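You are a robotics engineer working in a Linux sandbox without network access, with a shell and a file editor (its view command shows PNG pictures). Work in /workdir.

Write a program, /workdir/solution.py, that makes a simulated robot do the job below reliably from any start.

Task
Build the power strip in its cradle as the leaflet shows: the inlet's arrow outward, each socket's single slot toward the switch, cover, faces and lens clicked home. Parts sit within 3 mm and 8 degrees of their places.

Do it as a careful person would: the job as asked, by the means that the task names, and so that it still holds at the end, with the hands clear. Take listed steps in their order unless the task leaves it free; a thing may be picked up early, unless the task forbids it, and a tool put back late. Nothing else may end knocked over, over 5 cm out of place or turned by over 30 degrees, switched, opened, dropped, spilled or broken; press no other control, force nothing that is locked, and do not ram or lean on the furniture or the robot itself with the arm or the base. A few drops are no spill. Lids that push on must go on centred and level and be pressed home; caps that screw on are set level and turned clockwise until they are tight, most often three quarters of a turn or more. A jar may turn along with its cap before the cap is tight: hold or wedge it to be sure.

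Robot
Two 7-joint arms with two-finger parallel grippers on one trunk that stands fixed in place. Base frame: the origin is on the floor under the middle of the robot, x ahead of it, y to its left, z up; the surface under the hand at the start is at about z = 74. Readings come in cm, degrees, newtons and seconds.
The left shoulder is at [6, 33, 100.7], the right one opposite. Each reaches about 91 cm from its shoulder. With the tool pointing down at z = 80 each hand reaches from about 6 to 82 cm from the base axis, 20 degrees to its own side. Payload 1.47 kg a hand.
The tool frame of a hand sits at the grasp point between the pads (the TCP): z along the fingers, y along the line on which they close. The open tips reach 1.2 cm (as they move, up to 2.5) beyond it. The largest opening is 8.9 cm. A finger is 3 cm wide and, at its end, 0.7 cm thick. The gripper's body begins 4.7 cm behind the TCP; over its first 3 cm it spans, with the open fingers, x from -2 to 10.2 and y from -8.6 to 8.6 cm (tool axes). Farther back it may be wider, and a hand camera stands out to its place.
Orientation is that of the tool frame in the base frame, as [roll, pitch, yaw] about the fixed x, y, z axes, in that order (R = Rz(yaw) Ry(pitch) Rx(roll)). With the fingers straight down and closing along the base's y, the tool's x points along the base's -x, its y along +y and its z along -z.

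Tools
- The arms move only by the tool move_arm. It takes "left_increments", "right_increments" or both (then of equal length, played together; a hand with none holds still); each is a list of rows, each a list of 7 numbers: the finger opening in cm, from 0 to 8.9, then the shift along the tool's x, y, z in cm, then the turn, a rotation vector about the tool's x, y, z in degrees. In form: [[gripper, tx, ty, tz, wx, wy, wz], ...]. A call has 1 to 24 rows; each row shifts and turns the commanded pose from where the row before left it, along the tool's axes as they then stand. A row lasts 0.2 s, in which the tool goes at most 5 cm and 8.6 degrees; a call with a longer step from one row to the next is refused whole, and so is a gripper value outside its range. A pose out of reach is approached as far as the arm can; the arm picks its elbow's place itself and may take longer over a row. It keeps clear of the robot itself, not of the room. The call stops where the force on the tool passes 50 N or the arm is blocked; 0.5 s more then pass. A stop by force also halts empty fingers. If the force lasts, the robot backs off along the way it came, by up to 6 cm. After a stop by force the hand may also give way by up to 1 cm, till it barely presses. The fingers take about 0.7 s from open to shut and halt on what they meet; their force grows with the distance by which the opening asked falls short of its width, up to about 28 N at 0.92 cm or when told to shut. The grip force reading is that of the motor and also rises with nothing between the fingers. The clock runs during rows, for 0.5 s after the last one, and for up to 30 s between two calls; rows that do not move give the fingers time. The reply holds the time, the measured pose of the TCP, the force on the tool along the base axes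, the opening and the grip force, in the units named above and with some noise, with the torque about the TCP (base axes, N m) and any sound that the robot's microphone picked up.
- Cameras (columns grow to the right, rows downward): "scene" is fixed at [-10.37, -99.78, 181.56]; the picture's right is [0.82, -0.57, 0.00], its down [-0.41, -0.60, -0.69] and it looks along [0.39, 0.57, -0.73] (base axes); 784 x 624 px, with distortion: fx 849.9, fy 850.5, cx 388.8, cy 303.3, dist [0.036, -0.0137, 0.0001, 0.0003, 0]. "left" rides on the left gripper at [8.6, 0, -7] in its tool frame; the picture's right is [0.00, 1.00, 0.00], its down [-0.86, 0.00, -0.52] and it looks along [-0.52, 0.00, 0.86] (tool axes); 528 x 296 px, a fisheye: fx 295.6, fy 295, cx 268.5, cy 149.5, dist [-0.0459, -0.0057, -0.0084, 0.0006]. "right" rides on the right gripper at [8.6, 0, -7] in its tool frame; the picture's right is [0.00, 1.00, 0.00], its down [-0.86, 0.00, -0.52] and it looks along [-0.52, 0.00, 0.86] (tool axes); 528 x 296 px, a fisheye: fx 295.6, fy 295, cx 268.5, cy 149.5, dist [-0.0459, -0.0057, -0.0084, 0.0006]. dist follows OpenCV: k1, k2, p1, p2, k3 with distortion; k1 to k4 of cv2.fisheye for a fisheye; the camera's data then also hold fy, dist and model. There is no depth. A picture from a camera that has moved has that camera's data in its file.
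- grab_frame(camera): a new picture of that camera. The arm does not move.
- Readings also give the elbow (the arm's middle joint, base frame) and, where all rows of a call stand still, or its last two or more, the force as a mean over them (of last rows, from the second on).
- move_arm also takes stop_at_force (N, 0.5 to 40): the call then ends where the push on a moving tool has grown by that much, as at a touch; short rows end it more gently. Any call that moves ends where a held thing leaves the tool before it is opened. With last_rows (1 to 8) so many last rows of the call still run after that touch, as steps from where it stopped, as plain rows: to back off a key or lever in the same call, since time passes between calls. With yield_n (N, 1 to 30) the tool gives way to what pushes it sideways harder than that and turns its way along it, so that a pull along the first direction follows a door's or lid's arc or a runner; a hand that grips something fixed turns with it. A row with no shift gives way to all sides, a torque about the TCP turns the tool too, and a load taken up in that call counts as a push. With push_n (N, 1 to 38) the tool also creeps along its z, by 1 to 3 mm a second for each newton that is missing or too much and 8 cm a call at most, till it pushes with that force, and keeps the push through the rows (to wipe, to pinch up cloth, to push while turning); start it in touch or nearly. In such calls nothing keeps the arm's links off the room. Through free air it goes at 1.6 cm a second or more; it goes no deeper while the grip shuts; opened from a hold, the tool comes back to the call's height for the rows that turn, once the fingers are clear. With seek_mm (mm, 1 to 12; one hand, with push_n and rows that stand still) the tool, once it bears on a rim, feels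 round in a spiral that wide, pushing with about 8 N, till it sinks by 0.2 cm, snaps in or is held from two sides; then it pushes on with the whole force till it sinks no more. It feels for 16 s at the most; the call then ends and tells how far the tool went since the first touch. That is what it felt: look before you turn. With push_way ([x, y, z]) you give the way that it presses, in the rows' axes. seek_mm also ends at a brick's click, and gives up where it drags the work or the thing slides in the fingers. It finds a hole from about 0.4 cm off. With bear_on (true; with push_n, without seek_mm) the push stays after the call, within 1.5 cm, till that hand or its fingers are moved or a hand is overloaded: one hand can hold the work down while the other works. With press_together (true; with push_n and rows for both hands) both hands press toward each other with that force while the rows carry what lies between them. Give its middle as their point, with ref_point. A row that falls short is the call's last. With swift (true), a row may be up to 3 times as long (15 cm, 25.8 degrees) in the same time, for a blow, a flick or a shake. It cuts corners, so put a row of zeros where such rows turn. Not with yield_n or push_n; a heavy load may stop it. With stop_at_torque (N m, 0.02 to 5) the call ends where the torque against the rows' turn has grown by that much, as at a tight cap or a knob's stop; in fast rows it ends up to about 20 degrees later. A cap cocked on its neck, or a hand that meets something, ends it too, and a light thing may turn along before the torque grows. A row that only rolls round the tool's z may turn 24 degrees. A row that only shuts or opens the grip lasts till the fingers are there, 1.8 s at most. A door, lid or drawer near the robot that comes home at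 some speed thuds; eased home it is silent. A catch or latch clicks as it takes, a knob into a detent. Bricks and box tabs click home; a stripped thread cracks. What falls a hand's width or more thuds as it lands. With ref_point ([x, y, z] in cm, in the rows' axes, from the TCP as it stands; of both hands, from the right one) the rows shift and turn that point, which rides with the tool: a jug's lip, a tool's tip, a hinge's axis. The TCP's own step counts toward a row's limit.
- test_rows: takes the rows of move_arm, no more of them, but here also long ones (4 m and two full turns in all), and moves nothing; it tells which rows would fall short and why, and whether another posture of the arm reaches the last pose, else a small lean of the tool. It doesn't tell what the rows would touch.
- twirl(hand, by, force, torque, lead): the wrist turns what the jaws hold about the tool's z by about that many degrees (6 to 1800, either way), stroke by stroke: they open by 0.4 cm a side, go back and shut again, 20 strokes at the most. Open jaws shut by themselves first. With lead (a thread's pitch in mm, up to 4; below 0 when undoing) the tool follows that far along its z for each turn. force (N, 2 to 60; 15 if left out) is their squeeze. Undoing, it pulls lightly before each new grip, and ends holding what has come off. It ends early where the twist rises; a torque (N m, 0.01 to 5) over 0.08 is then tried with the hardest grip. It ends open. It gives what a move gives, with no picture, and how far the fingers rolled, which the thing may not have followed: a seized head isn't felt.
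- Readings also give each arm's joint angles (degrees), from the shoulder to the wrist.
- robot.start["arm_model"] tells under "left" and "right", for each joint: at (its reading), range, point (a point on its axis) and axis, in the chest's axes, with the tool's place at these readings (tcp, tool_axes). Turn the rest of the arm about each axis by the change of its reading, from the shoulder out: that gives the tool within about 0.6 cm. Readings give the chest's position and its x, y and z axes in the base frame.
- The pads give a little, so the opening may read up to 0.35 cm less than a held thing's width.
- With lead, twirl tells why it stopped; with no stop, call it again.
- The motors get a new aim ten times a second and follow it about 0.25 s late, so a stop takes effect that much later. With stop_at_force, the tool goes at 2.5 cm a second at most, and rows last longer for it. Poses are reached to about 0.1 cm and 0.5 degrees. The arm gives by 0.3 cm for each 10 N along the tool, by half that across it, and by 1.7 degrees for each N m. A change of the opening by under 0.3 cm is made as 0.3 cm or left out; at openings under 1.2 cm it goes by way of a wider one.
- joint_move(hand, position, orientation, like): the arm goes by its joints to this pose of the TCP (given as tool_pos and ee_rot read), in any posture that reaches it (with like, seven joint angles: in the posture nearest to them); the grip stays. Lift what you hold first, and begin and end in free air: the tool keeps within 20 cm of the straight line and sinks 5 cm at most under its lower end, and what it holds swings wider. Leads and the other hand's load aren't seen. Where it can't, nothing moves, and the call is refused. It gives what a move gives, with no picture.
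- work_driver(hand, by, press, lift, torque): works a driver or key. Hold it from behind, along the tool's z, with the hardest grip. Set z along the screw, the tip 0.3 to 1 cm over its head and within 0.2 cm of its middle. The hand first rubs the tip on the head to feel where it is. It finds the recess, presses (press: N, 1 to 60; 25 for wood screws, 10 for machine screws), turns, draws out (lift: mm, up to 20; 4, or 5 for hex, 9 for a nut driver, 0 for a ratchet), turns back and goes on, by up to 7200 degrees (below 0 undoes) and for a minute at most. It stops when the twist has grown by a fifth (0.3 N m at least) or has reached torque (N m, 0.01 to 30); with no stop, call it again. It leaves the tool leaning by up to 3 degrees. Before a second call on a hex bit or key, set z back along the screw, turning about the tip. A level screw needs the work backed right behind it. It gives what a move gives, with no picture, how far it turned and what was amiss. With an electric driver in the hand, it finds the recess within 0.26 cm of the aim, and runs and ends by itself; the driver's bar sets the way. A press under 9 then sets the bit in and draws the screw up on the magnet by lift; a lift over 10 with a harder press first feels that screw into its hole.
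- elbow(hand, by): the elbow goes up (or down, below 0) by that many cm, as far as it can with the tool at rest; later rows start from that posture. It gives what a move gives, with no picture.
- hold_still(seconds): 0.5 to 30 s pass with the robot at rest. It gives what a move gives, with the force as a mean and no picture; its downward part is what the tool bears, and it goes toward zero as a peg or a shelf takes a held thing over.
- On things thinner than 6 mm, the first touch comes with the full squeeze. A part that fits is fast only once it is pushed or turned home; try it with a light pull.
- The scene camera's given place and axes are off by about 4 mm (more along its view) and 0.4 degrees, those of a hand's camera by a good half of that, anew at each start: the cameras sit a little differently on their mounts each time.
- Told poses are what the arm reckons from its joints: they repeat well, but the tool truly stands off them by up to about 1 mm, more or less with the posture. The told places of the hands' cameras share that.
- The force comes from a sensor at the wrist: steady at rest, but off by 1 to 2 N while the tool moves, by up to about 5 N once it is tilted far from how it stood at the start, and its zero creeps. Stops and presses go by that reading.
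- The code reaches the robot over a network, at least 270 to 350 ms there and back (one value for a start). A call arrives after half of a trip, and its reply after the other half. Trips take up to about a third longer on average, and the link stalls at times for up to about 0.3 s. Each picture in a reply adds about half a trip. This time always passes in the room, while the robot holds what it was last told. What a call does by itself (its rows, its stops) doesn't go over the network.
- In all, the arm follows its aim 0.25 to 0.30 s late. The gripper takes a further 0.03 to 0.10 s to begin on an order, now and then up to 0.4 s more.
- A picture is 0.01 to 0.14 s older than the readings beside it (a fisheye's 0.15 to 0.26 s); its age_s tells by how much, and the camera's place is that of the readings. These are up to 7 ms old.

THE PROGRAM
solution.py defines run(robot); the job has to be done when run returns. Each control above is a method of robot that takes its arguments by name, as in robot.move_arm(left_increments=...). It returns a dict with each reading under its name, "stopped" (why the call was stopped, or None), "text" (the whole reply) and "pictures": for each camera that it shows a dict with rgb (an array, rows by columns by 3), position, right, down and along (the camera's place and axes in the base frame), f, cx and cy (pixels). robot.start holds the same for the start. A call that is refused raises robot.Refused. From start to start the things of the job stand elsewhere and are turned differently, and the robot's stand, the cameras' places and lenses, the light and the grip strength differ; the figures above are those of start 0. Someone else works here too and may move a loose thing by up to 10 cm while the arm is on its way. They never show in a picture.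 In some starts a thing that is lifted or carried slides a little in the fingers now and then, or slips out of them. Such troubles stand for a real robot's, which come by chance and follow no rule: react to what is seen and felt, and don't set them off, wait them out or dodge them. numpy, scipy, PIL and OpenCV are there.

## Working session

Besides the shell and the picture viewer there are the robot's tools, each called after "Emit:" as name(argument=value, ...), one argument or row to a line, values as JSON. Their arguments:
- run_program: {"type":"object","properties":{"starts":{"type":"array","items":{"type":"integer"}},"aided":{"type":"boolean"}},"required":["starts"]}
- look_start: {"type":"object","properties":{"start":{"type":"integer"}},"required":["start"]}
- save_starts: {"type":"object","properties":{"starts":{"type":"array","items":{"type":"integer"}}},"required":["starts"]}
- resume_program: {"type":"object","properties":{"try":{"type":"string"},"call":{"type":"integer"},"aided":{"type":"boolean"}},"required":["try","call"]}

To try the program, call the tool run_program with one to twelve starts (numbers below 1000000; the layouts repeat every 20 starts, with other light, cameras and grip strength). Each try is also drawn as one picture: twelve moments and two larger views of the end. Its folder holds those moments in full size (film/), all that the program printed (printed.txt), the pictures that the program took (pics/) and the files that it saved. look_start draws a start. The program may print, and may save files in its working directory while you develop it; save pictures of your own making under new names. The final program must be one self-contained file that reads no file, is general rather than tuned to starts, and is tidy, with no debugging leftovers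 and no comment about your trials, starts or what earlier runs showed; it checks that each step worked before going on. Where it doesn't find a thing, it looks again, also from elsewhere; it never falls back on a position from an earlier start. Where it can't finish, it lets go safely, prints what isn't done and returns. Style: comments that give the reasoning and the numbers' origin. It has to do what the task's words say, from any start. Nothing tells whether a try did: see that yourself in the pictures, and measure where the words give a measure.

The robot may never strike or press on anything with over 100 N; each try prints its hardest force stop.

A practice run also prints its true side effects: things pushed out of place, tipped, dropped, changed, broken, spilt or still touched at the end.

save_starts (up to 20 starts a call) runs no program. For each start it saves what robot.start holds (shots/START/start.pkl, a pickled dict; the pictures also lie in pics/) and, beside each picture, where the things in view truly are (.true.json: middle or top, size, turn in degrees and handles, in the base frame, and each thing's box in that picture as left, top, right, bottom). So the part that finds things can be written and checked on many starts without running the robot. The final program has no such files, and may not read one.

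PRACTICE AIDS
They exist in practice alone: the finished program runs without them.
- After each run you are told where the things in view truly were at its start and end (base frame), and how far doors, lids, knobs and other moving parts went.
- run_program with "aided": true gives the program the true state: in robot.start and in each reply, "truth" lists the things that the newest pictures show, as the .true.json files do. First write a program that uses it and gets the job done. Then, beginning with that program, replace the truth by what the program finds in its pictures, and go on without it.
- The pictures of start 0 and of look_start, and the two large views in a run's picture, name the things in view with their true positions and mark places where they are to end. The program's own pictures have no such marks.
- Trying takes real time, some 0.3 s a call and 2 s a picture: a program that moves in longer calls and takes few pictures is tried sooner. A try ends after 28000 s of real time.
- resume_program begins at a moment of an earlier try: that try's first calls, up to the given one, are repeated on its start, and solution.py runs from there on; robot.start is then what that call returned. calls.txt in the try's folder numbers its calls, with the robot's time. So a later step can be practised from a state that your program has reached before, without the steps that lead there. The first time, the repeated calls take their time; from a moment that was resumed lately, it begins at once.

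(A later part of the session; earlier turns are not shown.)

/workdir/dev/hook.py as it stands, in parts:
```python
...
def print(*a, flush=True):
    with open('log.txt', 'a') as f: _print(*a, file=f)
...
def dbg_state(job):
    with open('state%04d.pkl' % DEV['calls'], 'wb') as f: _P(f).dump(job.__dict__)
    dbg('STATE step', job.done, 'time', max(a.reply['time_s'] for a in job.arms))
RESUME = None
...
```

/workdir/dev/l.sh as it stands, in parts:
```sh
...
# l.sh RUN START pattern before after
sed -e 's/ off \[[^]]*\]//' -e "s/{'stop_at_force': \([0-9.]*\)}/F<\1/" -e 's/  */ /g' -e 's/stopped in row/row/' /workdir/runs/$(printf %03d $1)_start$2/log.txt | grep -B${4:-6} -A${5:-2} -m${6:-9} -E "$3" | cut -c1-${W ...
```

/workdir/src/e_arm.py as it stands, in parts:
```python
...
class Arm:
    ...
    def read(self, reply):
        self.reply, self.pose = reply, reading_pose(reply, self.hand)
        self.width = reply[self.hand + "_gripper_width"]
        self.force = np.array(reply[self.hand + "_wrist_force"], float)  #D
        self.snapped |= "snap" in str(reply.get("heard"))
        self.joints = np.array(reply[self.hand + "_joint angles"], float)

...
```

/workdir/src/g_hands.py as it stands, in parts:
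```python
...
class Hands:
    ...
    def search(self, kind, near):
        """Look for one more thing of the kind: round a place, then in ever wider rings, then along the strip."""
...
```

```bash
cd /workdir; for s in 1 5 9 14 27; do echo "== $s"; grep "TROUBLE\|DROPPED\|press_top\|Not done\|STATE" runs/026_start$s/log.txt | grep -v "over its seat" | sed 's/ time.*//; s/STATE step/S/; s/TROUBLE/T/; s/\[[-0-9. ]*\] *$//' | cut -c1-70 | tr '\n' ';' | cut -c1-2200; echo; done
```

```text
== 1
[74] S 0;[85] DROPPED shell -1 ;[88] S 1;[99] DROPPED rail -1 ;[105] press_top -0.04 False;[106] S 2;[122] S 3;[136] DROPPED inlet -1 ;[142] press_top -0.04 False;[143] S 4;[162] S 5;[176] S 6;[187] DROPPED contact block -1 ;[193] press_top -0.02 False;[194] S 7;[214] S 8;[230] S 9;[242] DROPPED contact block -1 ;[248] press_top 0.04 False;[249] S 10;[265] S 11;[280] S 12;[292] DROPPED shutter -1 ;[298] press_top 0.26 False;[299] T the shutter is not home ;[344] T the shutter does not go into its place ;[423] T the shutter does not go into its place ;[523] T the shutter does not go into its place ;[598] T the shutter does not go into its place ;[673] T the shutter does not go into its place ;[750] T the shutter does not go into its place ;[802] S 13;[817] S 14;[829] DROPPED cover -1 ;[835] press_top -0.05 True;[836] S 15;[851] DROPPED socket face -1 ;[857] press_top 0.23 False;[858] S 16;[905] S 17;[921] S 18;[931] DROPPED socket face -1 ;[937] press_top 0.01 True;[938] S 19;

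== 5
[75] S 0;[90] S 1;[101] DROPPED rail -1 ;[107] press_top 0.01 False;[108] S 2;[124] S 3;[142] S 4;[153] DROPPED switch -1 ;[156] T the switch is not home ;[174] S 5;[190] S 6;[207] S 7;[218] DROPPED contact block -1 ;[224] press_top 0.01 False;[225] S 8;[242] S 9;[259] S 10;[271] DROPPED shutter -1 ;[277] press_top 0.53 False;[278] T the shutter is not home ;[323] T the shutter does not go into its place ;[405] T the shutter does not go into its place ;[486] T the shutter does not go into its place ;[591] T the shutter does not go into its place ;[677] T the shutter does not go into its place ;[759] T the shutter does not go into its place ;[869] T the shutter does not go into its place ;Not done: shutter (4), cover (1), socket face (4), lens (1);

== 9
[64] S 0;[79] S 1;[90] DROPPED rail -1 ;[96] press_top 0.01 False;[97] S 2;[104] T the rail slipped out of the fingers ;[122] S 3;[141] S 4;[158] S 5;[168] DROPPED resistor -1 ;[171] T the resistor is not home ;[187] S 6;[204] S 7;[221] S 8;[230] T the contact block slipped out of the fingers ;[270] S 9;[290] S 10;[308] S 11;[320] DROPPED shutter -1 ;[326] press_top -0.8 False;[327] T the shutter is not home ;[345] S 12;[360] S 13;[388] S 14;[398] DROPPED cover -1 ;[404] press_top 0.01 True;[405] S 15;[424] S 16;[440] S 17;[453] DROPPED socket face -1 ;[459] press_top 0.04 True;[460] S 18;[483] S 19;

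== 14
[72] S 0;[77] T the shell is not between the fingers ;[94] S 1;[107] DROPPED rail -1 ;[113] press_top -0.0 False;[114] S 2;[140] S 3;[157] S 4;[167] DROPPED switch -1 ;[170] T the switch is not home ;[181] T the switch met something over its place ;[183] T the switch slipped out of the fingers ;[418] T the switch could not be fitted ;[516] T the switch is not home ;[532] T the switch is not home ;[550] T the switch is not home ;[555] T the switch is not between the fingers ;Not done: switch (1), resistor (1), contact block (4), shutter (4), co;

== 27
[75] S 0;[90] S 1;[103] DROPPED rail -1 ;[109] press_top -0.02 False;[110] S 2;[123] DROPPED rail -1 ;[129] press_top 0.29 False;[130] T the rail is not home ;[131] T no hand can get at the rail ;[226] T no rail was found ;[321] T no rail was found ;[415] T no rail was found ;[509] T no rail was found ;[603] T no rail was found ;[698] T no rail was found ;Not done: rail (1), inlet (1), switch (1), resistor (1), contact block;
```

```bash
cd /workdir; awk '/^\[360\] STATE/,/^\[388\] STATE/' runs/026_start9/log.txt | cut -c1-210 | sed 's/ J \[.*\] / /; s/{.stop_at_force.: /{/; s/stopped in row/row/' ; echo; awk '/^\[320\] DROPPED/,/^\[327\] TROUBLE/' runs/026_start9/log.txt | cut -c1-210| sed 's/ J \[.*\] / /; s/{.stop_at_force.: /{/; s/stopped in row/row/'
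```

```text
[360] STATE step 13 time 775.1
[360] PLAN shutter insert left [ 46.76 -26.09  76.87] yaw -0.33 lean -0.0 1.4 3.2 [ 46.82 -15.83  76.77]
    .361 l 13  [ 46.57 -25.31  84.21] off [-0.06 -0.07 -0.01 -0.31 -0.21 -0.15] F [-0.1 -0.4 -0.4] w 3.19  {'stops so far': '1, the hardest at 50 N'}
[362] close shutter [ 47.51 -26.33  76.87] -101.01 0.69
[362] PLAN shutter set down right [ 47.51 -26.33  76.87] yaw -170.77 lean -20.0 2.0 3.8 [40.    4.   74.02]
    .363 l 24  [37.45 26.06 98.93] off [ 0.13  0.03 -0.15 -0.44  0.17 -0.24] F [ 0.5 -0.5 -0.4] w 3.19  {'stops so far': '1, the hardest at 50 N'}
    .364 l 14  [ 33.27  50.06 105.84] off [ 0.27  0.07 -0.18 -0.11  0.17 -0.1 ] F [ 0.5 -0.9 -0.2] w 3.19  {'stops so far': '1, the hardest at 50 N'}
    .365 r 10  [ 47.44 -25.33  84.53] off [-0.06  0.08  0.01 -0.08 -0.35 -0.14] F [-0.5 -1.4  0. ] w 3.81  {'stops so far': '1, the hardest at 50 N'}
[366] close shutter [ 47.44 -26.45  76.87] -99.75 0.43
[366] PLAN shutter set down right [ 47.44 -26.45  76.87] yaw 99.02 lean -10.0 2.36 4.16 [40.    4.   74.02]
    .367 r 13  [ 47.7  -26.85  83.84] off [ 0.01 -0.05  0.   -0.11 -0.12  0.09] F [-0.3 -1.4  0.1] w 4.2  {'stops so far': '1, the hardest at 50 N'}
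[368] close shutter [ 47.05 -26.24  76.87] -90.3 0.72
[368] PLAN shutter set down left [ 47.05 -26.24  76.87] yaw -160.06 lean 40.0 2.0 3.8 [40.    4.   74.02]
    .369 r 11  [ 32.91 -50.04 106.  ] off [-0.07 -0.03 -0.02  0.12 -0.19  0.2 ] F [-0.5 -1.2  0.1] w 4.2  {'stops so far': '1, the hardest at 50 N'}
    .370 l 23  [ 46.22 -25.55  84.68] off [-0.19 -0.06  0.15 -0.05  0.05 -0.13] F [ 1.  -0.6 -0.6] w 3.81  {'stops so far': '1, the hardest at 50 N'}
[371] elbow [ 53.2  43.9  13.4  83.5 -63.6  47.4 130.5] [-0.05 -0.01  0.02] None
[372] close shutter [ 47.04 -26.54  76.87] -90.24 0.73
[372] PLAN shutter insert right [ 54.25 -23.75  74.65] yaw -166.86 lean -0.0 2.0 3.8 [ 46.82 -15.83  76.77]
    .373 l 23  [ 33.25  50.03 105.83] off [ 0.25  0.04 -0.19 -0.22 -0.02 -0.1 ] F [ 0.7 -0.4 -0.2] w 3.81  {'stops so far': '1, the hardest at 50 N'}
    .374 r 10  [ 54.27 -23.77  83.58] off [ 0.02 -0.02  0.1  -0.05 -0.22  0.06] F [-0.7 -1.4  0. ] w 3.81  {'stops so far': '1, the hardest at 50 N'}
[375] close shutter [ 53.92 -23.83  74.65] 13.76 0.63
    .376 r 14 {6.0} [ 53.89 -23.77  77.03] off [-0.03  0.06 -0.08 -0.05 -0.22 -0.06] F [-0.7 -1.4  0.5] w 3.81  {'stops so far': '1, the hardest at 50 N'}
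[377] bottom [-0.09  0.03  0.  ] -3.42 0.42
    .378 r 1  [ 53.86 -23.71  77.02] off [-0.03  0.06 -0.01 -0.05 -0.22 -0.06] F [-0.8 -1.4  0.3] w 1.99  {'stops so far': '1, the hardest at 50 N'}
[378] held 1.99 [-0.05  0.08 -0.09  0.09 -0.2   3.36]
    .379 r 3  [ 53.84 -23.71  84.02] off [-0.05  0.06  0.05 -0.05 -0.22  0.04] F [-0.7 -1.4  0.1] w 1.99  {'stops so far': '1, the hardest at 50 N'}
    .380 r 10  [ 46.9  -15.81  83.88] off [ 0.08 -0.02 -0.09  0.3  -0.2   0.08] F [-0.7 -1.7  0.1] w 1.99  {'stops so far': '1, the hardest at 50 N'}
    .381 r 5 {6.0} [ 46.81 -15.8   81.7 ] off [-0.01 -0.01 -0.07  0.2  -0.1  -0.02] F [-0.5 -1.5  0.3] w 1.99  {'stops so far': '1, the hardest at 50 N'}
[382] load [ 0.07 -0.01  0.01 -0.   -0.01  0.    0.04] 0.47 [ 0.03 -0.    0.04 -0.    5.28  0.    0.  ] 0.56 across 0.05
[382] strip [ 0.02  0.01 -0.1 ] 0.5
    .383 r 10 {6.0} [ 46.94 -15.54  79.97] off [ 0.09  0.05  0.97 -0.12 -0.    0.08] F [-0.7 -1.7  1. ] w 1.99 row 9 (right hand): F {'stops so far': '1, the harde
[383] touch shutter [0.09 0.05 0.17] [-0.12 -0.    0.08] [-0.7 -1.7  1. ]
    .384 r 19 {33.0} [ 46.98 -15.56  79.82] off [ 0.04 -0.02  2.83 -0.02  0.2  -0.04] F [-1.7 -2.4  3.2] w 1.99 row 11 (right hand): F {'stops so far': '1, the har
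[384] pressed shutter [ 0.04 -0.02  0.02] [-0.02  0.2  -0.04] [-1.7 -2.4  3.2]
[384] seated shutter right [ 0.03  0.13 -0.02  0.2  -0.02  0.02] [0. 0.] -0.09
    .385 r 1  [ 46.94 -15.49  79.73] off [ 0.    0.05 -0.09  0.08 -0.3   0.01] F [-0.7 -1.4  0.3] w 2.69  {'stops so far': '1, the hardest at 50 N'}
    .386 r 2  [ 46.91 -15.44  83.78] off [-0.03  0.1  -0.04  0.08 -0.2   0.1 ] F [-0.6 -1.5  0.1] w 2.69  {'stops so far': '1, the hardest at 50 N'}
    .387 r 1  [ 46.94 -15.51  83.71] off [ 0.03 -0.07 -0.07  0.08 -0.    0.08] F [-0.7 -1.5  0. ] w 8.88  {'stops so far': '1, the hardest at 50 N'}
[388] strip [ 0.02 -0.04 -0.05] 0.57
[388] after [-0.06 -0.02  0.04 -0.09  4.96  0.3 ] 0.12 0.61
[388] STATE step 14 time 860.5

[320] DROPPED shutter -1 [ 46.79 -26.1   78.78]
Looking in its seat: the shutter slipped out of the fingers
[320] TROUBLE the shutter slipped out of the fingers over its seat
    .321 r 1  [ 46.79 -26.12  83.97] off [ 0.   -0.01 -0.03 -0.2  -0.   -0.02] F [-0.6 -1.1  0.1] w 3.0  {'stops so far': '1, the hardest at 50 N'}
    .322 r 1  [ 46.81 -26.12  83.96] off [ 0.02  0.   -0.01 -0.2  -0.   -0.02] F [-0.6 -1.1  0.2] w 8.88  {'stops so far': '1, the hardest at 50 N'}
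[323] strip [-0.01  0.08 -0.05] 0.64
[323] after [  0.15  -0.02  -0.49   3.   -20.16   0.25] 0.86 0.52
    .324 r 1  [ 46.81 -26.12  83.96] off [ 0.02  0.   -0.01 -0.2  -0.   -0.02] F [-0.5 -1.1  0.2] w 0.0  {'stops so far': '1, the hardest at 50 N'}
    .325 r 14 {6.0} [ 46.81 -26.15  79.94] off [ 0.02 -0.03  0.01 -0.2  -0.   -0.02] F [-0.3 -1.3  0.1] w 0.0  {'stops so far': '1, the hardest at 50 N'}
    .326 r 15 {33.0} [ 46.83 -26.    79.63] off [ 0.04  0.12  2.01 -0.2   0.1   0.08] F [-1.6 -1.5  3. ] w 0.0 row 12 (right hand): F {'stops so far': '1, the hard
[326] press_top -0.8 False
    .327 r 2  [ 46.72 -26.14  82.53] off [-0.07 -0.02 -0.1  -0.2  -0.   -0.02] F [-0.7 -1.2  0.2] w 0.0  {'stops so far': '1, the hardest at 50 N'}
[327] TROUBLE the shutter is not home 
```

```bash
cd /workdir; awk '/^\[851\] DROPPED/,/^\[858\] STATE/' runs/026_start1/log.txt | cut -c1-210 | sed 's/ J \[.*\] / /; s/{.stop_at_force.: /{/; s/stopped in row/row/' ; echo; awk '/^\[271\] DROPPED/,/^\[279\] /' runs/026_start5/log.txt | cut -c1-210| sed 's/ J \[.*\] / /; s/{.stop_at_force.: /{/; s/stopped in row/row/' | head -16; awk '/^\[123\] DROPPED/,/^\[131\] TROU/' runs/026_start27/log.txt | cut -c1-210| sed 's/ J \[.*\] / /; s/{.stop_at_force.: /{/; s/stopped in row/row/'; cat dev/sh.py
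```

```text
[851] DROPPED socket face -1 [46.81 -0.83 80.34]
Looking in its seat: the socket face slipped out of the fingers
[851] TROUBLE the socket face slipped out of the fingers over its seat
    .852 r 1  [46.76 -0.81 85.66] off [-0.03 -0.04  0.02  0.1  -0.1  -0.46] F [-0.1  0.1  0.7] w 5.18  
    .853 r 1  [46.75 -0.82 85.64] off [-0.01 -0.01 -0.02  0.1  -0.   -0.4 ] F [ 0.  -0.2  0.8] w 8.9  
[854] strip [ 0.08 -0.1  -0.12] 0.75
[854] after [ 0.31 -0.56 -0.07 -0.01  2.34  0.24] 0.68 0.47
    .855 r 1  [46.75 -0.82 85.64] off [-0.01 -0.01 -0.02  0.1  -0.   -0.4 ] F [0.1 0.  1.2] w 0.0  
    .856 r 14 {6.0} [46.75 -0.78 82.94] off [-0.01  0.03  1.18  0.   -0.   -0.4 ] F [0.2 0.1 1.3] w 0.0 row 12 (right hand): F 
    .857 r 22 {33.0} [46.01  0.11 82.49] off [-0.75  0.92  3.04  0.1   0.1   0.2 ] F [-1.9  0.8  3. ] w 0.0 row 14 (right hand): F 
[857] press_top 0.23 False
    .858 r 2  [46.16 -0.01 85.46] off [-0.6   0.8  -0.03  0.2   0.    0.2 ] F [ 0.  -0.3  1.2] w 0.0  
[858] STATE step 16 time 1634.6

[271] DROPPED shutter -1 [ 41.8  -16.34  78.81]
Looking in its seat: the shutter slipped out of the fingers
[271] TROUBLE the shutter slipped out of the fingers over its seat
    .272 l 1  [ 41.86 -16.2   83.87] off [ 0.06  0.06  0.05 -0.2   0.3   0.15] F [ 0.3  0.  -0.6] w 3.01  
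    .273 l 1  [ 41.85 -16.22  83.87] off [-0.01 -0.02  0.   -0.2   0.2   0.15] F [ 0.3  0.1 -0.4] w 8.83  
[274] strip [ 0.05 -0.12 -0.16] 0.61
[274] after [-0.04  0.04  0.09  4.51  2.92 -0.85] 0.21 0.46
    .275 l 1  [ 41.85 -16.22  83.87] off [-0.01 -0.02  0.   -0.2   0.2   0.15] F [ 0.3  0.1 -0.5] w 0.0  
    .276 l 14 {6.0} [ 41.84 -16.31  80.95] off [-0.02 -0.11  0.99 -0.2   0.3   0.15] F [0.1 0.4 0.2] w 0.0 row 14 (left hand): F 
    .277 l 21 {33.0} [ 42.   -16.83  80.99] off [ 0.14 -0.63  3.34 -1.   -0.4  -0.05] F [-0.3  0.8  1.3] w 0.0 row 16 (left hand): F 
[277] press_top 0.53 False
    .278 l 2  [ 41.96 -16.74  83.88] off [ 0.1  -0.54 -0.11 -1.   -0.5  -0.05] F [ 0.4  0.4 -1. ] w 0.0  
[278] TROUBLE the shutter is not home 
Trying again: the shutter is not home
[279] PLAN shutter insert left [35.42 21.5  74.67] yaw 94.38 lean -0.0 2.0 3.8 [ 41.83 -16.31  76.79]
[123] DROPPED rail -1 [43.56 -8.25 77.16]
Looking in its seat: the rail slipped out of the fingers
[123] TROUBLE the rail slipped out of the fingers over its seat
    .124 r 1  [43.54 -6.21 82.6 ] off [-0.09 -0.03  0.04  0.4  -0.1  -0.23] F [ 0.4 -0.1 -0.3] w 1.41  
    .125 r 1  [43.55 -6.2  82.58] off [ 0.01  0.01 -0.02  0.4  -0.   -0.23] F [ 0.3  0.  -0.2] w 8.89  
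[126] strip [ 0.06 -0.03  0.18] 0.74
[126] after [ 0.03 -0.2  -0.18  0.89 -0.01 -0.24] 0.33 0.79
    .127 r 1  [43.55 -6.19 82.58] off [ 0.01  0.02 -0.02  0.4  -0.   -0.23] F [ 0.3  0.  -0.3] w 0.0  
    .128 r 14 {6.0} [43.75 -6.17 79.69] off [ 0.21  0.04  0.84  0.4  -0.   -0.23] F [ 0.6 -0.2  0.9] w 0.0 row 14 (right hand): F 
    .129 r 20 {33.0} [43.91 -6.12 79.64] off [ 0.37  0.09  3.1  -0.6  -0.5  -0.32] F [-0.3 -0.4  2.6] w 0.0 row 12 (right hand): F 
[129] press_top 0.29 False
    .130 r 2  [43.9  -6.12 82.58] off [ 0.36  0.09 -0.06 -0.6  -0.5  -0.32] F [ 0.6 -0.2 -0.2] w 0.0  
[130] TROUBLE the rail is not home 
Trying again: the rail is not home
[131] TROUBLE no hand can get at the rail 
import sys,glob,cv2,numpy as np
# sh.py RUN[:START] cols pattern...
r=sys.argv[1].split(':')
d=glob.glob('/workdir/runs/%03d_%s'%(int(r[0]),'start'+r[1] if r[1:] else '*'))[0]; cols=int(sys.argv[2])
fs=sum([sorted(glob.glob(f'{d}/v{p}*.jpg')) for p in sys.argv[3:]],[])
ims=[]
for f in fs:
    im=cv2.imread(f); cv2.putText(im,f.split('/')[-1][:-4],(5,20),0,.7,(0,255,255),2)
    w=min(1056,1700//cols); ims.append(cv2.resize(im,(w,w*592//1056),interpolation=cv2.INTER_AREA))
ims+=[ims[0]*0]*(-len(ims)%cols)
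cv2.imwrite('/tmp/a.png',np.vstack([np.hstack(ims[i:i+cols]) for i in range(0,len(ims),cols)]))
```

```bash
cd /workdir; cat > dev/z2.py <<'E'
import re,glob,sys
rows=[]
for d in sorted(glob.glob('/workdir/runs/%s_*'%sys.argv[1])):
    L=open(d+'/log.txt').read().split('\n')
    for i,l in enumerate(L):
        if 'DROPPED' in l and ' -1 ' in l:
            seg=[]
            for x in L[i+1:i+30]:
                if 'STATE' in x or 'PLAN' in x: break
                if ' after ' in x or 'press_top' in x or 'not home' in x: seg.append(re.sub(r'\s+',' ',x.split('] ',1)[1]).replace('TROUBLE the','').replace('Trying again: the','')) if x[0]=='[' else None
            rows.append((l.split('DROPPED ')[1].split(' -1')[0], d.split('start')[1], l.split()[0], ' | '.join(seg)))
for r in sorted(rows): print(*r)
E
python3 dev/z2.py 026; echo; grep -c "press_top" runs/02[12]_*/log.txt | grep -v ":0"; grep "not home\|press_top" runs/02[1245]_*/log.txt | grep -v Trying | cut -c1-100
```

```text
contact block 1 [187] after [-0.04 -0. 0.16 0.47 -0.32 -0.1 ] 0.19 0.62 | press_top -0.02 False
contact block 1 [242] after [-0. -0.04 0.07 -1.07 0.37 0.38] 0.11 0.66 | press_top 0.04 False
contact block 22 [192] after [-0.02 0.02 0.11 0.24 -0. 0.28] 0.12 0.68 | press_top 0.03 False
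contact block 22 [246] after [0.01 0.04 0.16 2.21 0.76 0.18] 0.23 0.56 | press_top 0.02 False
contact block 3 [193] after [-0.03 0.01 0.12 0.26 -0.03 0.42] 0.13 0.49 | press_top 0.05 False
contact block 3 [247] after [ 0.04 0.02 0.12 -0.08 -0.44 0.02] 0.14 0.62 | press_top 0.11 False
contact block 5 [218] after [-0.03 0. 0.12 0.04 0.66 0.57] 0.15 0.62 | press_top 0.01 False
contact block 7 [187] after [-0.04 -0.01 0.1 0.04 0.12 0.43] 0.11 0.73 | press_top 0.08 False
contact block 7 [237] after [ 0.01 -0.02 0.09 0.21 0.14 -0.22] 0.1 0.69 | press_top 0.09 False
cover 1 [829] after [-0.05 0.06 0.13 0.03 -0.2 -0.07] 0.2 0.91 | press_top -0.05 True
cover 22 [335] after [ 0.04 0.04 0.15 0.12 -0.25 0.02] 0.23 0.92 | press_top -0.02 True
cover 3 [352] after [ 0.1 -0.09 0.21 0.14 0.17 0.17] 0.32 0.9 | press_top 0.11 True
cover 7 [617] after [-0.01 -0.08 0.13 -0.06 -0.2 0.07] 0.2 0.93 | press_top 0.02 True
cover 9 [398] after [-0.01 -0.03 0.16 0.09 -0.09 -0.02] 0.19 0.91 | press_top 0.01 True
inlet 1 [136] after [ 0.04 0.18 0.2 5.39 -0.82 0.03] 0.39 0.75 | press_top -0.04 False
inlet 22 [141] after [-0.03 -0.06 -0.01 -1.87 0.62 0.38] 0.1 0.76 | press_top -0.03 False
inlet 3 [139] after [ 0.07 -0.09 -0.01 -2.94 -1.67 -0.48] 0.17 0.63 | press_top -0.05 False
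inlet 7 [131] after [-0.01 -0.06 -0.07 -1.86 0.21 -0.03] 0.13 0.76 | press_top -0.01 False
rail 1 [99] after [0.02 0.01 0.03 0.19 0.07 0.02] 0.04 0.87 | press_top -0.04 False
rail 14 [107] after [-0.01 0. -0. -0.01 -0.13 -0.01] 0.03 0.83 | press_top -0.0 False
rail 22 [105] after [ 0.01 -0.01 0.06 0.04 -0.02 0.1 ] 0.06 0.87 | press_top -0.03 False
rail 27 [103] after [-0.01 -0.01 0. 0.05 -0.1 -0.08] 0.04 0.86 | press_top -0.02 False
rail 27 [123] after [ 0.03 -0.2 -0.18 0.89 -0.01 -0.24] 0.33 0.79 | press_top 0.29 False |  rail is not home 
rail 3 [103] after [-0.04 -0.01 -0.05 0.06 -0.48 -0.01] 0.14 0.75 | press_top -0.01 False
rail 5 [101] after [ 0. -0.02 0. 0.08 0.26 -0.09] 0.06 0.91 | press_top 0.01 False
rail 7 [97] after [-0.01 -0.03 0.02 0.14 0.14 -0.01] 0.05 0.8 | press_top -0.01 False
rail 9 [90] after [-0.01 -0.01 0.08 0.05 0.32 0.04] 0.14 0.83 | press_top 0.01 False
resistor 9 [168] after [-0.05 0.01 -0.06 1.51 0.25 0.32] 0.1 0.61 |  resistor is not home 
shell 1 [85] after [-0.01 -0.03 0.02 0.04 0.07 0.08] 0.07 0.75
shell 22 [75] after [ 0.62 -0.07 0.37 0.07 -0.88 -0.07] 0.88 0.72 |  shell is not home 
shell 3 [87] after [ 0.06 -0.03 0.03 0.15 0.04 0.05] 0.09 0.79
shell 7 [83] after [ 0.01 0.03 0.02 -0.04 -0.04 0.03] 0.06 0.76
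shutter 1 [292] after [ 0.16 0.06 0.27 8.1 -12.95 -4.83] 0.6 0.66 | press_top 0.26 False |  shutter is not home 
shutter 22 [301] after [ 0. -0.04 0.12 -1.43 0.17 0.69] 0.15 0.74 | press_top -0.04 False
shutter 3 [298] after [ 0.01 0. 0.14 0.22 -1.23 -0.06] 0.16 0.61 | press_top 0.36 False |  shutter is not home 
shutter 5 [271] after [-0.04 0.04 0.09 4.51 2.92 -0.85] 0.21 0.46 | press_top 0.53 False |  shutter is not home 
shutter 7 [285] after [ 0.22 -0.09 0.51 -4.73 -15.51 3.03] 0.82 0.61 | press_top 0.4 False |  shutter is not home 
shutter 9 [320] after [ 0.15 -0.02 -0.49 3. -20.16 0.25] 0.86 0.52 | press_top -0.8 False |  shutter is not home 
socket face 1 [851] after [ 0.31 -0.56 -0.07 -0.01 2.34 0.24] 0.68 0.47 | press_top 0.23 False
socket face 1 [931] after [-0.06 0.02 0.05 0.4 2.83 -0.36] 0.18 0.8 | press_top 0.01 True
socket face 22 [353] after [-0.02 0.04 0.24 0.26 1.24 -0.21] 0.3 0.8 | press_top 0.16 False
socket face 22 [403] after [ 0.23 0.02 -0.19 -0.88 -3.66 -1.42] 0.45 0.34 |  socket face is not home 
socket face 3 [373] after [ 0.02 -0.01 0.12 -0.14 0.38 0.57] 0.15 0.78 | press_top 0.04 True
socket face 3 [425] after [ 0.05 0.02 0.15 0.31 -1.21 0.03] 0.21 0.89 | press_top 0.02 True
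socket face 7 [637] after [ 0. 0.18 0.7 -0.59 1.09 -0.03] 0.79 0.41 | press_top 0.73 False |  socket face is not home 
socket face 7 [879] after [ 0.01 0.05 0.32 -0.69 3.24 -0.81] 0.48 0.5 | press_top 0.5 False |  socket face is not home 
socket face 9 [453] after [-0.03 -0.01 0.16 -0.23 0.04 0.05] 0.17 0.83 | press_top 0.04 True
switch 14 [167] after [ 0.01 -0.01 0.31 -2.71 -0.65 0.51] 0.42 0.8 |  switch is not home 
switch 5 [153] after [ 0.04 -0.03 0.21 0.08 -0.29 0.12] 0.22 0.79 |  switch is not home 

runs/021_start18/log.txt:1
runs/021_start20/log.txt:2
runs/021_start21/log.txt:1
runs/021_start22/log.txt:1
runs/021_start25/log.txt:3
runs/021_start26/log.txt:2
runs/021_start28/log.txt:1
runs/022_start30/log.txt:1
runs/022_start32/log.txt:3
runs/022_start36/log.txt:1
runs/022_start38/log.txt:3
runs/022_start39/log.txt:1
runs/022_start45/log.txt:1
runs/021_start18/log.txt:[477] press_top 0.16 False
runs/021_start20/log.txt:[351] press_top 0.04 True
runs/021_start20/log.txt:[389] press_top 0.14 False
runs/021_start21/log.txt:[370] press_top 0.08 True
runs/021_start22/log.txt:[131] press_top -0.02 False
runs/021_start25/log.txt:[102] TROUBLE the shell is not home
runs/021_start25/log.txt:[118] TROUBLE the shell is not home
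runs/021_start25/log.txt:[140] TROUBLE the shell is not home
runs/021_start25/log.txt:[504] press_top 0.16 False
runs/021_start25/log.txt:[573] press_top 0.21 False
runs/021_start25/log.txt:[597] press_top 0.21 True
runs/021_start26/log.txt:[418] press_top 0.14 False
runs/021_start26/log.txt:[437] press_top 0.16 False
runs/021_start28/log.txt:[508] press_top 0.24 True
runs/022_start30/log.txt:[143] press_top -0.02 False
runs/022_start32/log.txt:[141] press_top 0.04 False
runs/022_start32/log.txt:[399] press_top 0.08 True
runs/022_start32/log.txt:[457] press_top 0.22 True
runs/022_start36/log.txt:[390] press_top 0.03 True
runs/022_start38/log.txt:[145] press_top -0.01 False
runs/022_start38/log.txt:[394] press_top 0.01 True
runs/022_start38/log.txt:[418] press_top 0.61 False
runs/022_start38/log.txt:[419] TROUBLE the socket face is not home
runs/022_start39/log.txt:[131] press_top -0.04 False
runs/022_start45/log.txt:[449] press_top 0.24 True
runs/024_start1/log.txt:[144] press_top -0.03 False
runs/024_start10/log.txt:[1449] press_top 0.05 True
runs/024_start3/log.txt:[148] press_top -0.02 False
runs/025_start12/log.txt:[263] press_top -0.03 False
runs/025_start12/log.txt:[769] press_top 0.53 False
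runs/025_start12/log.txt:[770] TROUBLE the lens is not home 
runs/025_start12/log.txt:[790] press_top 0.66 False
runs/025_start12/log.txt:[791] TROUBLE the lens is not home 
runs/025_start12/log.txt:[811] press_top 0.63 False
runs/025_start12/log.txt:[812] TROUBLE the lens is not home 
runs/025_start15/log.txt:[1377] press_top 0.1 False
runs/025_start17/log.txt:[650] press_top 0.04 True
runs/025_start19/log.txt:[117] press_top 0.23 False
runs/025_start24/log.txt:[233] press_top -0.01 False
runs/025_start27/log.txt:[94] TROUBLE the shell is not home 
runs/025_start27/log.txt:[571] press_top -0.08 True
```

```bash
cd /workdir; f() { sed 's/ J \[[^]]*\] / /; s/{.stop_at_force.: /{/; s/stopped in row/row/; s/ hand): F//' | cut -c1-220; }; for p in 021_start18:477 021_start20:389 021_start26:418 021_start26:437 021_start25:504; do d=${p%:*}; n=${p#*:}; echo "== $p"; grep -B16 "^\[$n\] press_top" runs/$d/log.txt | grep "touch\|pressed\|after\|press_top\|33.0\|19.8\|seated" | f; done; echo; grep -B8 "^\[359\] press_top" runs/026_start22/log.txt | f | tail -4
```

```text
== 021_start18:477
[469] touch socket face [-0.    0.03  0.17] [-0.23  0.02 -0.1 ] [ 1.2 -0.5  0.5]
[470] pressed socket face [0.01 0.05 0.16] [-0.03  0.12  0.1 ] [-0.3 -1.3  2.3]
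[474] after [-0.03  0.03  0.14 -0.21 -0.15  0.12] 0.16 0.8
[477] press_top 0.16 False
== 021_start20:389
[381] touch socket face [ 0.07 -0.04  0.59] [-0.13  0.07  0.12] [-0.5  1.4 -0.8]
[382] pressed socket face [0.02 0.05 0.17] [-0.13  0.07  0.22] [-1.7  0.8  1.5]
[386] after [-0.05  0.02  0.03  0.31  1.84 -0.42] 0.12 0.69
[389] press_top 0.14 False
== 021_start26:418
[407] pressed socket face [0.   0.01 0.59] [-0.13 -0.13 -0.21] [-1.2 -1.   1.7]
[410] touch socket face [0.04 0.08 0.16] [-0.26 -0.14 -0.24] [ 0.5 -0.4 -0.2]
[411] pressed socket face [0.01 0.02 0.14] [-0.26 -0.04  0.06] [ 0.2 -1.   0.4]
[415] after [ 0.03  0.02  0.06 -0.1  -1.14 -0.08] 0.11 0.76
[418] press_top 0.14 False
== 021_start26:437
[429] touch socket face [-0.03  0.08  0.18] [-0.14  0.13  0.01] [1.1 0.  0.4]
[430] pressed socket face [0.08 0.06 0.16] [-0.14  0.13  0.01] [-0.1 -0.7  2.5]
[434] after [ 0.03  0.03  0.12  0.03 -1.84  0.36] 0.2 0.82
[437] press_top 0.16 False
== 021_start25:504
[496] touch socket face [0.02 0.03 0.59] [ 0.23 -0.02 -0.16] [-0.1  1.2 -0.2]
[497] pressed socket face [0.02 0.05 0.16] [ 0.03 -0.02  0.04] [-1.2 -0.1  2.3]
[501] after [ 0.03  0.02  0.07  0.17 -1.15  0.04] 0.12 0.78
[504] press_top 0.16 False

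    .357 r 1  [ 51.79 -10.75  85.61] off [ 0.02  0.04  0.03  0.2  -0.1   0.21] F [ 0.   0.2 -0.6] w 0.0  
    .358 r 14 {6.0} [ 51.79 -10.75  82.43] off [ 0.02  0.04  0.67  0.2  -0.1   0.21] F [-0.5  0.   0.6] w 0.0 row 14 (right 
    .359 r 19 {33.0} [ 51.77 -10.7   82.42] off [ 0.    0.09  2.97  0.   -0.3   0.21] F [-2.4 -0.2  3.4] w 0.0 row 12 (right 
[359] press_top 0.16 False
```

```bash
cd /workdir; cat > dev/z3.py <<'E'
import re,glob,sys,collections,numpy as np
for run in sys.argv[1:]:
  R=collections.defaultdict(list)
  for d in sorted(glob.glob('/workdir/runs/%s_*'%run)):
    L=open(d+'/log.txt').read().split('\n'); last=0
    for i,l in enumerate(L):
        if ' held ' in l: last=i
        m=re.search(r'seated (socket face|lens|cover)',l)
        if m:
            seg=L[last:i+1]; snap=any('snap' in x for x in seg)
            p=[x for x in seg if ' pressed ' in x or ' touch ' in x][-1]; h=float(re.search(r'\] \w+ [a-z ]+\[([^]]*)\]',p)[1].split()[2])
            pt=[x.split('press_top')[1] for x in L[i:i+14] if 'press_top' in x]
            R[m[1],snap].append('%.2f'%h+('(%s)'%pt[0].strip().replace(' True','T').replace(' False','F') if pt else ''))
  for k in sorted(R):
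      v=R[k]; plain=[float(x) for x in v if '(' not in x]
      print(run,k,len(v),np.percentile(plain,[0,50,100]).round(2) if plain else '',[x for x in v if '(' in x])
E
python3 dev/z3.py 021 022 024 025 026; grep -h "heard" runs/026_start3/log.txt | sed 's/.*{.heard/heard/' | sort | uniq -c; grep -m2 "33.0" runs/021_start20/log.txt | cut -c1-200;  grep "stop_at_force" runs/021_start20/log.txt | sed 's/.*force.: //; s/}.*//' | sort | uniq -c; grep "stop_at_force" runs/022_start30/log.txt | sed 's/.*force.: //; s/}.*//' | sort | uniq -c
```

```text
024 ('cover', True) 6 [0.   0.02 0.05] []
024 ('lens', True) 6 [-0.17 -0.08  0.02] []
024 ('socket face', True) 24 [-0.02  0.05  0.35] ['0.02(0.05T)']
025 ('cover', True) 7 [-0.07  0.    0.03] []
025 ('lens', False) 3  ['-0.33(0.53F)', '-0.17(0.66F)', '-0.07(0.63F)']
025 ('lens', True) 6 [-0.15 -0.03  0.  ] []
025 ('socket face', False) 3  ['0.19(0.1F)', '0.20(0.04T)', '0.16(-0.08T)']
025 ('socket face', True) 25 [-0.02  0.04  0.42] []
026 ('lens', True) 5 [-0.16 -0.03  0.01] []
026 ('socket face', False) 1  ['0.12(0.56F)']
026 ('socket face', True) 14 [-0.04  0.05  0.09] ['-0.03(0.07T)']
      6 heard': 'snap'}
[64]   thing socket face [ 73.94 -33.09  74.75] -24.04 48.88 True
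    .112 r 22  [ 33.03 -49.86 106.11] off [ 0.04  0.14  0.1  -0.03  0.14 -0.1 ] F [ 0.5  0.5 -0.6] w 8.84 J [-15. 130.   9.]  
      2 16.0
      1 3.0
     22 32.0
     78 6.0
      2 16.5
      1 3.0
     21 33.0
     76 6.0
```

```bash
cd /workdir; cat > dev/z3.py <<'E'
import re,glob,sys,collections,numpy as np
for run in sys.argv[1:]:
  R=collections.defaultdict(list)
  for d in sorted(glob.glob('/workdir/runs/%s_*'%run)):
    L=open(d+'/log.txt').read().split('\n'); last=0
    for i,l in enumerate(L):
        if ' held ' in l: last=i
        if '] after ' in l:
            seg=L[last:i+1]; snap=any('snap' in x for x in seg)
            p=[x for x in seg if ' pressed ' in x or ' touch ' in x]
            if not p or any('DROPPED' in x for x in seg): continue
            m=re.search(r'\] \w+ ([a-z ]+) \[([^]]*)\]',p[-1]); h=float(m[2].split()[2])
            if m[1] not in ('socket face','lens','cover'): continue
            pt=[x.split('press_top')[1] for x in L[i:i+6] if 'press_top' in x]
            R[m[1],snap].append('%.2f'%h+('(%s s%s)'%(pt[0].strip().replace(' True','T').replace(' False','F'),d.split('start')[1]) if pt else ''))
  for k in sorted(R):
      v=R[k]; plain=[float(x) for x in v if '(' not in x]
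      print(run,k,len(v),np.percentile(plain,[0,50,100]).round(2) if plain else '',[x for x in v if '(' in x])
E
python3 dev/z3.py 021 022 025 026; f() { sed 's/ J \[[^]]*\] / /; s/{.stop_at_force.: /{/; s/stopped in row/row/; s/ hand): F//' | cut -c1-200; }; grep -B22 "^\[1377\] press_top" runs/025_start15/log.txt | f; ls runs/025_start15 | grep -v "^v\|^state"
```

```text
021 ('cover', True) 11 [-0.1  -0.01  0.05] []
021 ('lens', False) 2  ['-0.01(0.21T s25)', '-0.05(0.24T s28)']
021 ('lens', True) 9 [-0.21 -0.12  0.28] []
021 ('socket face', False) 8  ['0.16(0.16F s18)', '0.15(0.04T s20)', '0.17(0.14F s20)', '0.19(0.08T s21)', '0.16(0.16F s25)', '0.17(0.21F s25)', '0.14(0.14F s26)', '0.16(0.16F s26)']
021 ('socket face', True) 36 [-0.06  0.04  0.19] []
022 ('cover', True) 11 [-0.16 -0.01  0.04] []
022 ('lens', False) 2  ['-0.06(0.22T s32)', '-0.24(0.24T s45)']
022 ('lens', True) 9 [-0.21 -0.15  0.02] []
022 ('socket face', False) 2  ['0.17(0.08T s32)', '0.27(0.61F s38)']
022 ('socket face', True) 43 [-0.02  0.03  0.23] ['0.04(0.03T s36)', '-0.01(0.01T s38)']
025 ('cover', True) 7 [-0.07  0.    0.03] []
025 ('lens', False) 3  ['-0.33(0.53F s12)', '-0.17(0.66F s12)', '-0.07(0.63F s12)']
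025 ('lens', True) 6 [-0.15 -0.03  0.  ] []
025 ('socket face', False) 3  ['0.19(0.1F s15)', '0.20(0.04T s17)', '0.16(-0.08T s27)']
025 ('socket face', True) 25 [-0.02  0.04  0.42] []
026 ('lens', True) 5 [-0.16 -0.03  0.01] []
026 ('socket face', False) 1  ['0.12(0.56F s7)']
026 ('socket face', True) 14 [-0.04  0.05  0.09] ['-0.03(0.07T s7)']
[1362] bottom [-0.01  0.01  0.  ] -0.21 0.73
    .1363 r 1  [ 49.92 -27.83  77.25] off [-0.01  0.01  0.02  0.    0.    0.04] F [-0.5 -2.3 -0.2] w 4.2  
[1363] held 4.2 [ 0.02  0.01 -0.08 -0.    0.    0.25]
    .1364 r 3  [ 49.94 -27.83  84.33] off [0.01 0.01 0.08 0.   0.   0.04] F [-0.5 -2.5 -0.1] w 4.2  
    .1365 r 18  [41.79 -6.   84.05] off [-0.05 -0.03 -0.2  -0.2  -0.3  -0.2 ] F [-0.2 -2.3 -0.6] w 4.2  
[1366] elbow [-111.    -8.   147.9  131.6    5.9   41.7  -57.2] [0.02 0.01 0.02] None
    .1367 r 2 {6.0} [41.84 -6.   83.54] off [-0.   -0.03  0.04 -0.2  -0.3  -0.1 ] F [-0.4 -2.2 -0.5] w 4.2  
[1368] load [-0.02 -0.   -0.   -0.   -0.09  0.01 -0.04] 0.76 [-0.04  0.    0.02 -0.   -1.22 -0.    0.  ] 0.8 across -0.02
[1368] strip [ 0.02 -0.02 -0.01] 0.86
    .1369 r 10 {6.0} [41.88 -5.94 81.7 ] off [ 0.01  0.03  1.   -0.19 -0.2  -0.11] F [-0.1 -2.6  0.1] w 4.2 row 9 (right 
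[1369] touch socket face [0.01 0.03 0.2 ] [-0.19 -0.2  -0.11] [-0.1 -2.6  0.1]
    .1370 r 19 {33.0} [41.89 -5.9  81.69] off [ 0.01  0.04  3.   -0.09 -0.   -0.01] F [-1.1 -3.1  1.6] w 4.2 row 10 (right 
[1370] pressed socket face [0.01 0.04 0.19] [-0.09 -0.   -0.01] [-1.1 -3.1  1.6]
[1370] seated socket face right [ 0.07  0.02 -0.19 -0.   -0.09  0.01] [0. 0.] 0.01
    .1371 r 1  [41.88 -5.92 81.59] off [ 0.    0.02 -0.1  -0.09 -0.   -0.01] F [-0.3 -2.4 -0.4] w 4.89  
    .1372 r 2  [41.88 -5.93 85.67] off [ 0.    0.01 -0.02 -0.09 -0.1   0.09] F [-0.2 -2.  -0.3] w 4.89  
    .1373 r 1  [41.88 -5.94 85.63] off [ 0.   -0.01 -0.04 -0.09 -0.   -0.01] F [-0.2 -2.2 -0.3] w 8.88  
[1374] strip [ 0.02 -0.03 -0.01] 0.83
[1374] after [ 0.    0.03  0.09  0.23 -0.87  0.18] 0.14 0.85
    .1375 r 1  [41.88 -5.94 85.63] off [ 0.   -0.01 -0.04 -0.09 -0.   -0.01] F [-0.3 -2.  -0.2] w 0.0  
    .1376 r 14 {6.0} [41.93 -5.89 82.34] off [ 0.05  0.04  0.61 -0.09 -0.   -0.01] F [-0.3 -2.6  1. ] w 0.0 row 14 (right 
    .1377 r 19 {33.0} [41.96 -5.87 82.33] off [ 0.08  0.06  2.91 -0.09 -0.   -0.01] F [-1.  -2.9  2.1] w 0.0 row 11 (right 
[1377] press_top 0.1 False
calls.txt
film
film.png
log.pkl
log.txt
pics
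printed.txt
solution.py
```

```bash
cd /workdir; sed -n '357,361p' runs/026_start22/calls.txt | cut -c1-160; cat > solution.py <<'E'
def run(robot):
    def show(tag, r):
        print(tag, r['time_s'], r['right_tool_pos'], r['right_wrist_force'], r.get('heard'), r['stopped'], flush=True)
    show('start', robot.start)
    for n in (25, 30, 32, 34, 36, 38):
        r = robot.move_arm(right_increments=[[0, 0, 0, 0, 0, 0, 0]] * 10, push_n=n)
        show('push %d' % n, r)
        if n == 25: print(r['text'][:900])
        if r.get('heard'): break
    show('rest', robot.hold_still(seconds=1))
    show('up', robot.move_arm(right_increments=[[0, 0, 0, -2, 0, 0, 0]] * 2))
E
```

```text
357 775.2 s move_arm
358 778.8 s move_arm
359 782.0 s move_arm
360 783.4 s move_arm
361 787.1 s move_arm
```

Emit:
resume_program(
  try="026_start22",
  call=358,
  aided=true,
)

```text
start 22: the program ran to its end; ended at 796 s after 7 calls; force stops 0; side effects: none; picture: runs/027_start22/film.png
truly, at the start (base frame, cm): lower shell middle [39.1, -7.8, 74.9], turned -98.0 degrees; contact rail middle [58.1, -39.6, 75.2], turned 0.0 degrees; contact rail middle [58.1, -43.4, 75.2], turned 0.0 degrees; mains inlet middle [55.2, 16.8, 75.5], turned 118.0 degrees; rocker switch middle [31.2, -9.0, 76.2], turned 176.0 degrees; sleeved resistor middle [60.3, 26.5, 74.5], turned -128.0 degrees; contact block middle [44.7, 28.0, 75.0], turned 40.0 degrees; safety shutter middle [31.4, 5.0, 74.6], turned 110.0 degrees; contact block middle [65.9, 13.9, 75.0], turned 44.0 degrees; safety shutter middle [76.9, 14.9, 74.6], turned 32.0 degrees; contact block middle [40.7, 15.2, 75.0], turned 75.0 degrees; safety shutter middle [53.4, 25.0, 74.6], turned -41.0 degrees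; contact block middle [46.6, 18.0, 75.0], turned 171.0 degrees; safety shutter middle [79.7, 22.9, 74.6], turned -152.0 degrees; strip cover middle [63.8, -10.9, 75.5], turned -96.0 degrees; socket face middle [33.8, -36.5, 74.7], turned 110.0 degrees
truly, at the end (base frame, cm): lower shell middle [51.8, -13.4, 75.7], turned -90.0 degrees; contact rail middle [53.8, -18.4, 75.9], turned -90.0 degrees; contact rail middle [49.9, -18.3, 75.9], turned -90.0 degrees; mains inlet middle [51.8, 0.8, 76.6], turned -90.0 degrees; rocker switch middle [51.9, -3.1, 77.3], turned -90.0 degrees; sleeved resistor middle [51.8, -6.6, 76.4], turned -91.0 degrees; contact block middle [51.9, -10.8, 76.1], turned 90.0 degrees; safety shutter middle [51.9, -26.3, 77.5], turned -90.0 degrees; contact block middle [51.9, -16.0, 76.1], turned 90.0 degrees; safety shutter middle [51.8, -16.0, 77.5], turned -90.0 degrees; contact block middle [51.9, -26.4, 76.1], turned 90.0 degrees; safety shutter middle [51.9, -21.2, 77.5], turned -90.0 degrees; contact block middle [51.8, -21.2, 76.1], turned -90.0 degrees; safety shutter middle [51.9, -10.8, 77.5], turned 90.0 degrees; strip cover middle [51.8, -13.4, 77.5], turned -90.0 degrees; socket face middle [51.8, -10.8, 79.1], turned -90.0 degrees
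start 778.8 [51.78, -10.74, 82.43] [-0.5, 0.0, 0.6] None stopped in row 14 (right hand): the force on the tool changed by as much as was asked; the commanded pose now lies on the row's line, as far along as the tool got
push 25 781.7 [51.81, -10.67, 82.37] [-11.8, -5.7, 25.4] None None
time_s: 781.7
left_tool_pos: [32.99, 50.04, 105.93]
left_ee_rot: [179.7, 0.0, 32.1]
left_wrist_force: [0.3, 0.1, 0.1]
left_mean force: [0.07, 0.28, -0.01]
left_wrist_torque: [-0.03, 0.06, 0.0]
left_gripper_width: 8.87
left_grip_force: 0.0
left_joint angles: [7.6, -37.0, -29.0, 129.8, -16.8, 83.9, 17.6]
left_elbow: [-7.5, 37.39, 126.9]
right_tool_pos: [51.81, -10.67, 82.37]
right_ee_rot: [179.8, 0.0, 90.2]
right_wrist_force: [-11.8, -5.7, 25.4]
right_mean force: [-10.49, -4.93, 22.61]
right_wrist_torque: [-0.2, 0.17, -0.05]
right_gripper_width: 0.0
right_grip_force: 21.7
right_joint angles: [1.6, 20.6, 25.6, 118.2, -12.7, 43.7, -55.2]
right_elbow: [20.71, -30.3, 126.5]
right joints allow a turn about the tool's z of: [280.0, -150.0]
chest position: [-0.07, -0.01, 100.71]
chest axes: [[1.0, 0.0, 0.0007], [0.0, 1.0, 0.0], [-0.0007, 0.0, 1.0]]
push 30 784.5 [51.81, -10.65, 82.36] [-12.9, -5.7, 29.3] None None
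push 32 787.4 [51.81, -10.63, 82.36] [-13.8, -5.9, 31.1] None None
push 34 790.3 [51.79, -10.61, 82.34] [-15.7, -7.1, 34.6] None None
push 36 793.2 [51.77, -10.62, 82.24] [-16.4, -7.8, 36.7] snap None
rest 795.0 [51.77, -10.62, 82.24] [-16.5, -7.8, 36.7] None None
up 796.3 [51.81, -10.73, 84.37] [-0.2, 0.4, -0.7] None None
```

```bash
cd /workdir; cat > solution.py <<'E'
def run(robot):
    def show(tag, r):
        print(tag, r['time_s'], r['right_tool_pos'], r['right_wrist_force'], r.get('heard'), (r['stopped'] or '')[:70], flush=True)
    show('start', robot.start)
    for n in (33, 35, 36, 37, 38, 39, 40):
        r = robot.move_arm(right_increments=[[0, 0, 0, .16, 0, 0, 0]] * 22, stop_at_force=n)
        show('stop %d' % n, r)
        if r.get('heard'): break
    show('up', robot.move_arm(right_increments=[[0, 0, 0, -2, 0, 0, 0]] * 2))
E
```

```text
(no output)
```

Emit:
resume_program(
  try="026_start22",
  call=358,
  aided=true,
)

```text
start 22: the program ran to its end; ended at 794 s after 5 calls; force stops 0; side effects: none; picture: runs/028_start22/film.png
truly, at the start (base frame, cm): lower shell middle [39.1, -7.8, 74.9], turned -98.0 degrees; contact rail middle [58.1, -39.6, 75.2], turned 0.0 degrees; contact rail middle [58.1, -43.4, 75.2], turned 0.0 degrees; mains inlet middle [55.2, 16.8, 75.5], turned 118.0 degrees; rocker switch middle [31.2, -9.0, 76.2], turned 176.0 degrees; sleeved resistor middle [60.3, 26.5, 74.5], turned -128.0 degrees; contact block middle [44.7, 28.0, 75.0], turned 40.0 degrees; safety shutter middle [31.4, 5.0, 74.6], turned 110.0 degrees; contact block middle [65.9, 13.9, 75.0], turned 44.0 degrees; safety shutter middle [76.9, 14.9, 74.6], turned 32.0 degrees; contact block middle [40.7, 15.2, 75.0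], turned 75.0 degrees; safety shutter middle [53.4, 25.0, 74.6], turned -41.0 degrees; contact block middle [46.6, 18.0, 75.0], turned 171.0 degrees; safety shutter middle [79.7, 22.9, 74.6], turned -152.0 degrees; strip cover middle [63.8, -10.9, 75.5], turned -96.0 degrees; socket face middle [33.8, -36.5, 74.7], turned 110.0 degrees
truly, at the end (base frame, cm): lower shell middle [51.8, -13.4, 75.7], turned -90.0 degrees; contact rail middle [53.8, -18.4, 75.9], turned -90.0 degrees; contact rail middle [49.9, -18.4, 75.9], turned -90.0 degrees; mains inlet middle [51.8, 0.8, 76.6], turned -90.0 degrees; rocker switch middle [51.9, -3.1, 77.3], turned -90.0 degrees; sleeved resistor middle [51.8, -6.6, 76.4], turned -91.0 degrees; safety shutter middle [51.9, -26.3, 77.5], turned -90.0 degrees; contact block middle [51.9, -16.0, 76.1], turned 90.0 degrees; safety shutter middle [51.8, -16.0, 77.5], turned -90.0 degrees; contact block middle [51.9, -26.4, 76.1], turned 90.0 degrees; safety shutter middle [51.9, -21.2, 77.5], turned -90.0 degrees; contact block middle [51.8, -21.2, 76.1], turned -90.0 degrees; strip cover middle [51.8, -13.4, 77.5], turned -90.0 degrees; socket face middle [51.8, -10.8, 79.1], turned -90.0 degrees; socket face middle [60.5, -50.6, 74.7], turned 50.0 degrees; socket face middle [68.2, -33.2, 74.7], turned 121.0 degrees
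start 778.8 [51.78, -10.74, 82.43] [-0.5, 0.0, 0.6] None stopped in row 14 (right hand): the force on the tool changed by as mu
stop 33 782.0 [51.8, -10.71, 82.42] [-1.5, -0.4, 2.8] None stopped in row 12 (right hand): the force on the tool changed by as mu
stop 35 785.2 [51.83, -10.71, 82.42] [-1.4, -0.3, 3.3] None stopped in row 12 (right hand): the force on the tool changed by as mu
stop 36 788.6 [51.89, -10.68, 82.39] [-0.7, -1.1, 3.8] None stopped in row 12 (right hand): the force on the tool changed by as mu
stop 37 792.1 [51.87, -10.69, 82.28] [-1.6, -0.8, 3.1] snap stopped in row 13 (right hand): the force on the tool changed by as mu
up 793.3 [51.74, -10.74, 86.29] [-0.1, 0.3, -0.4] None
```

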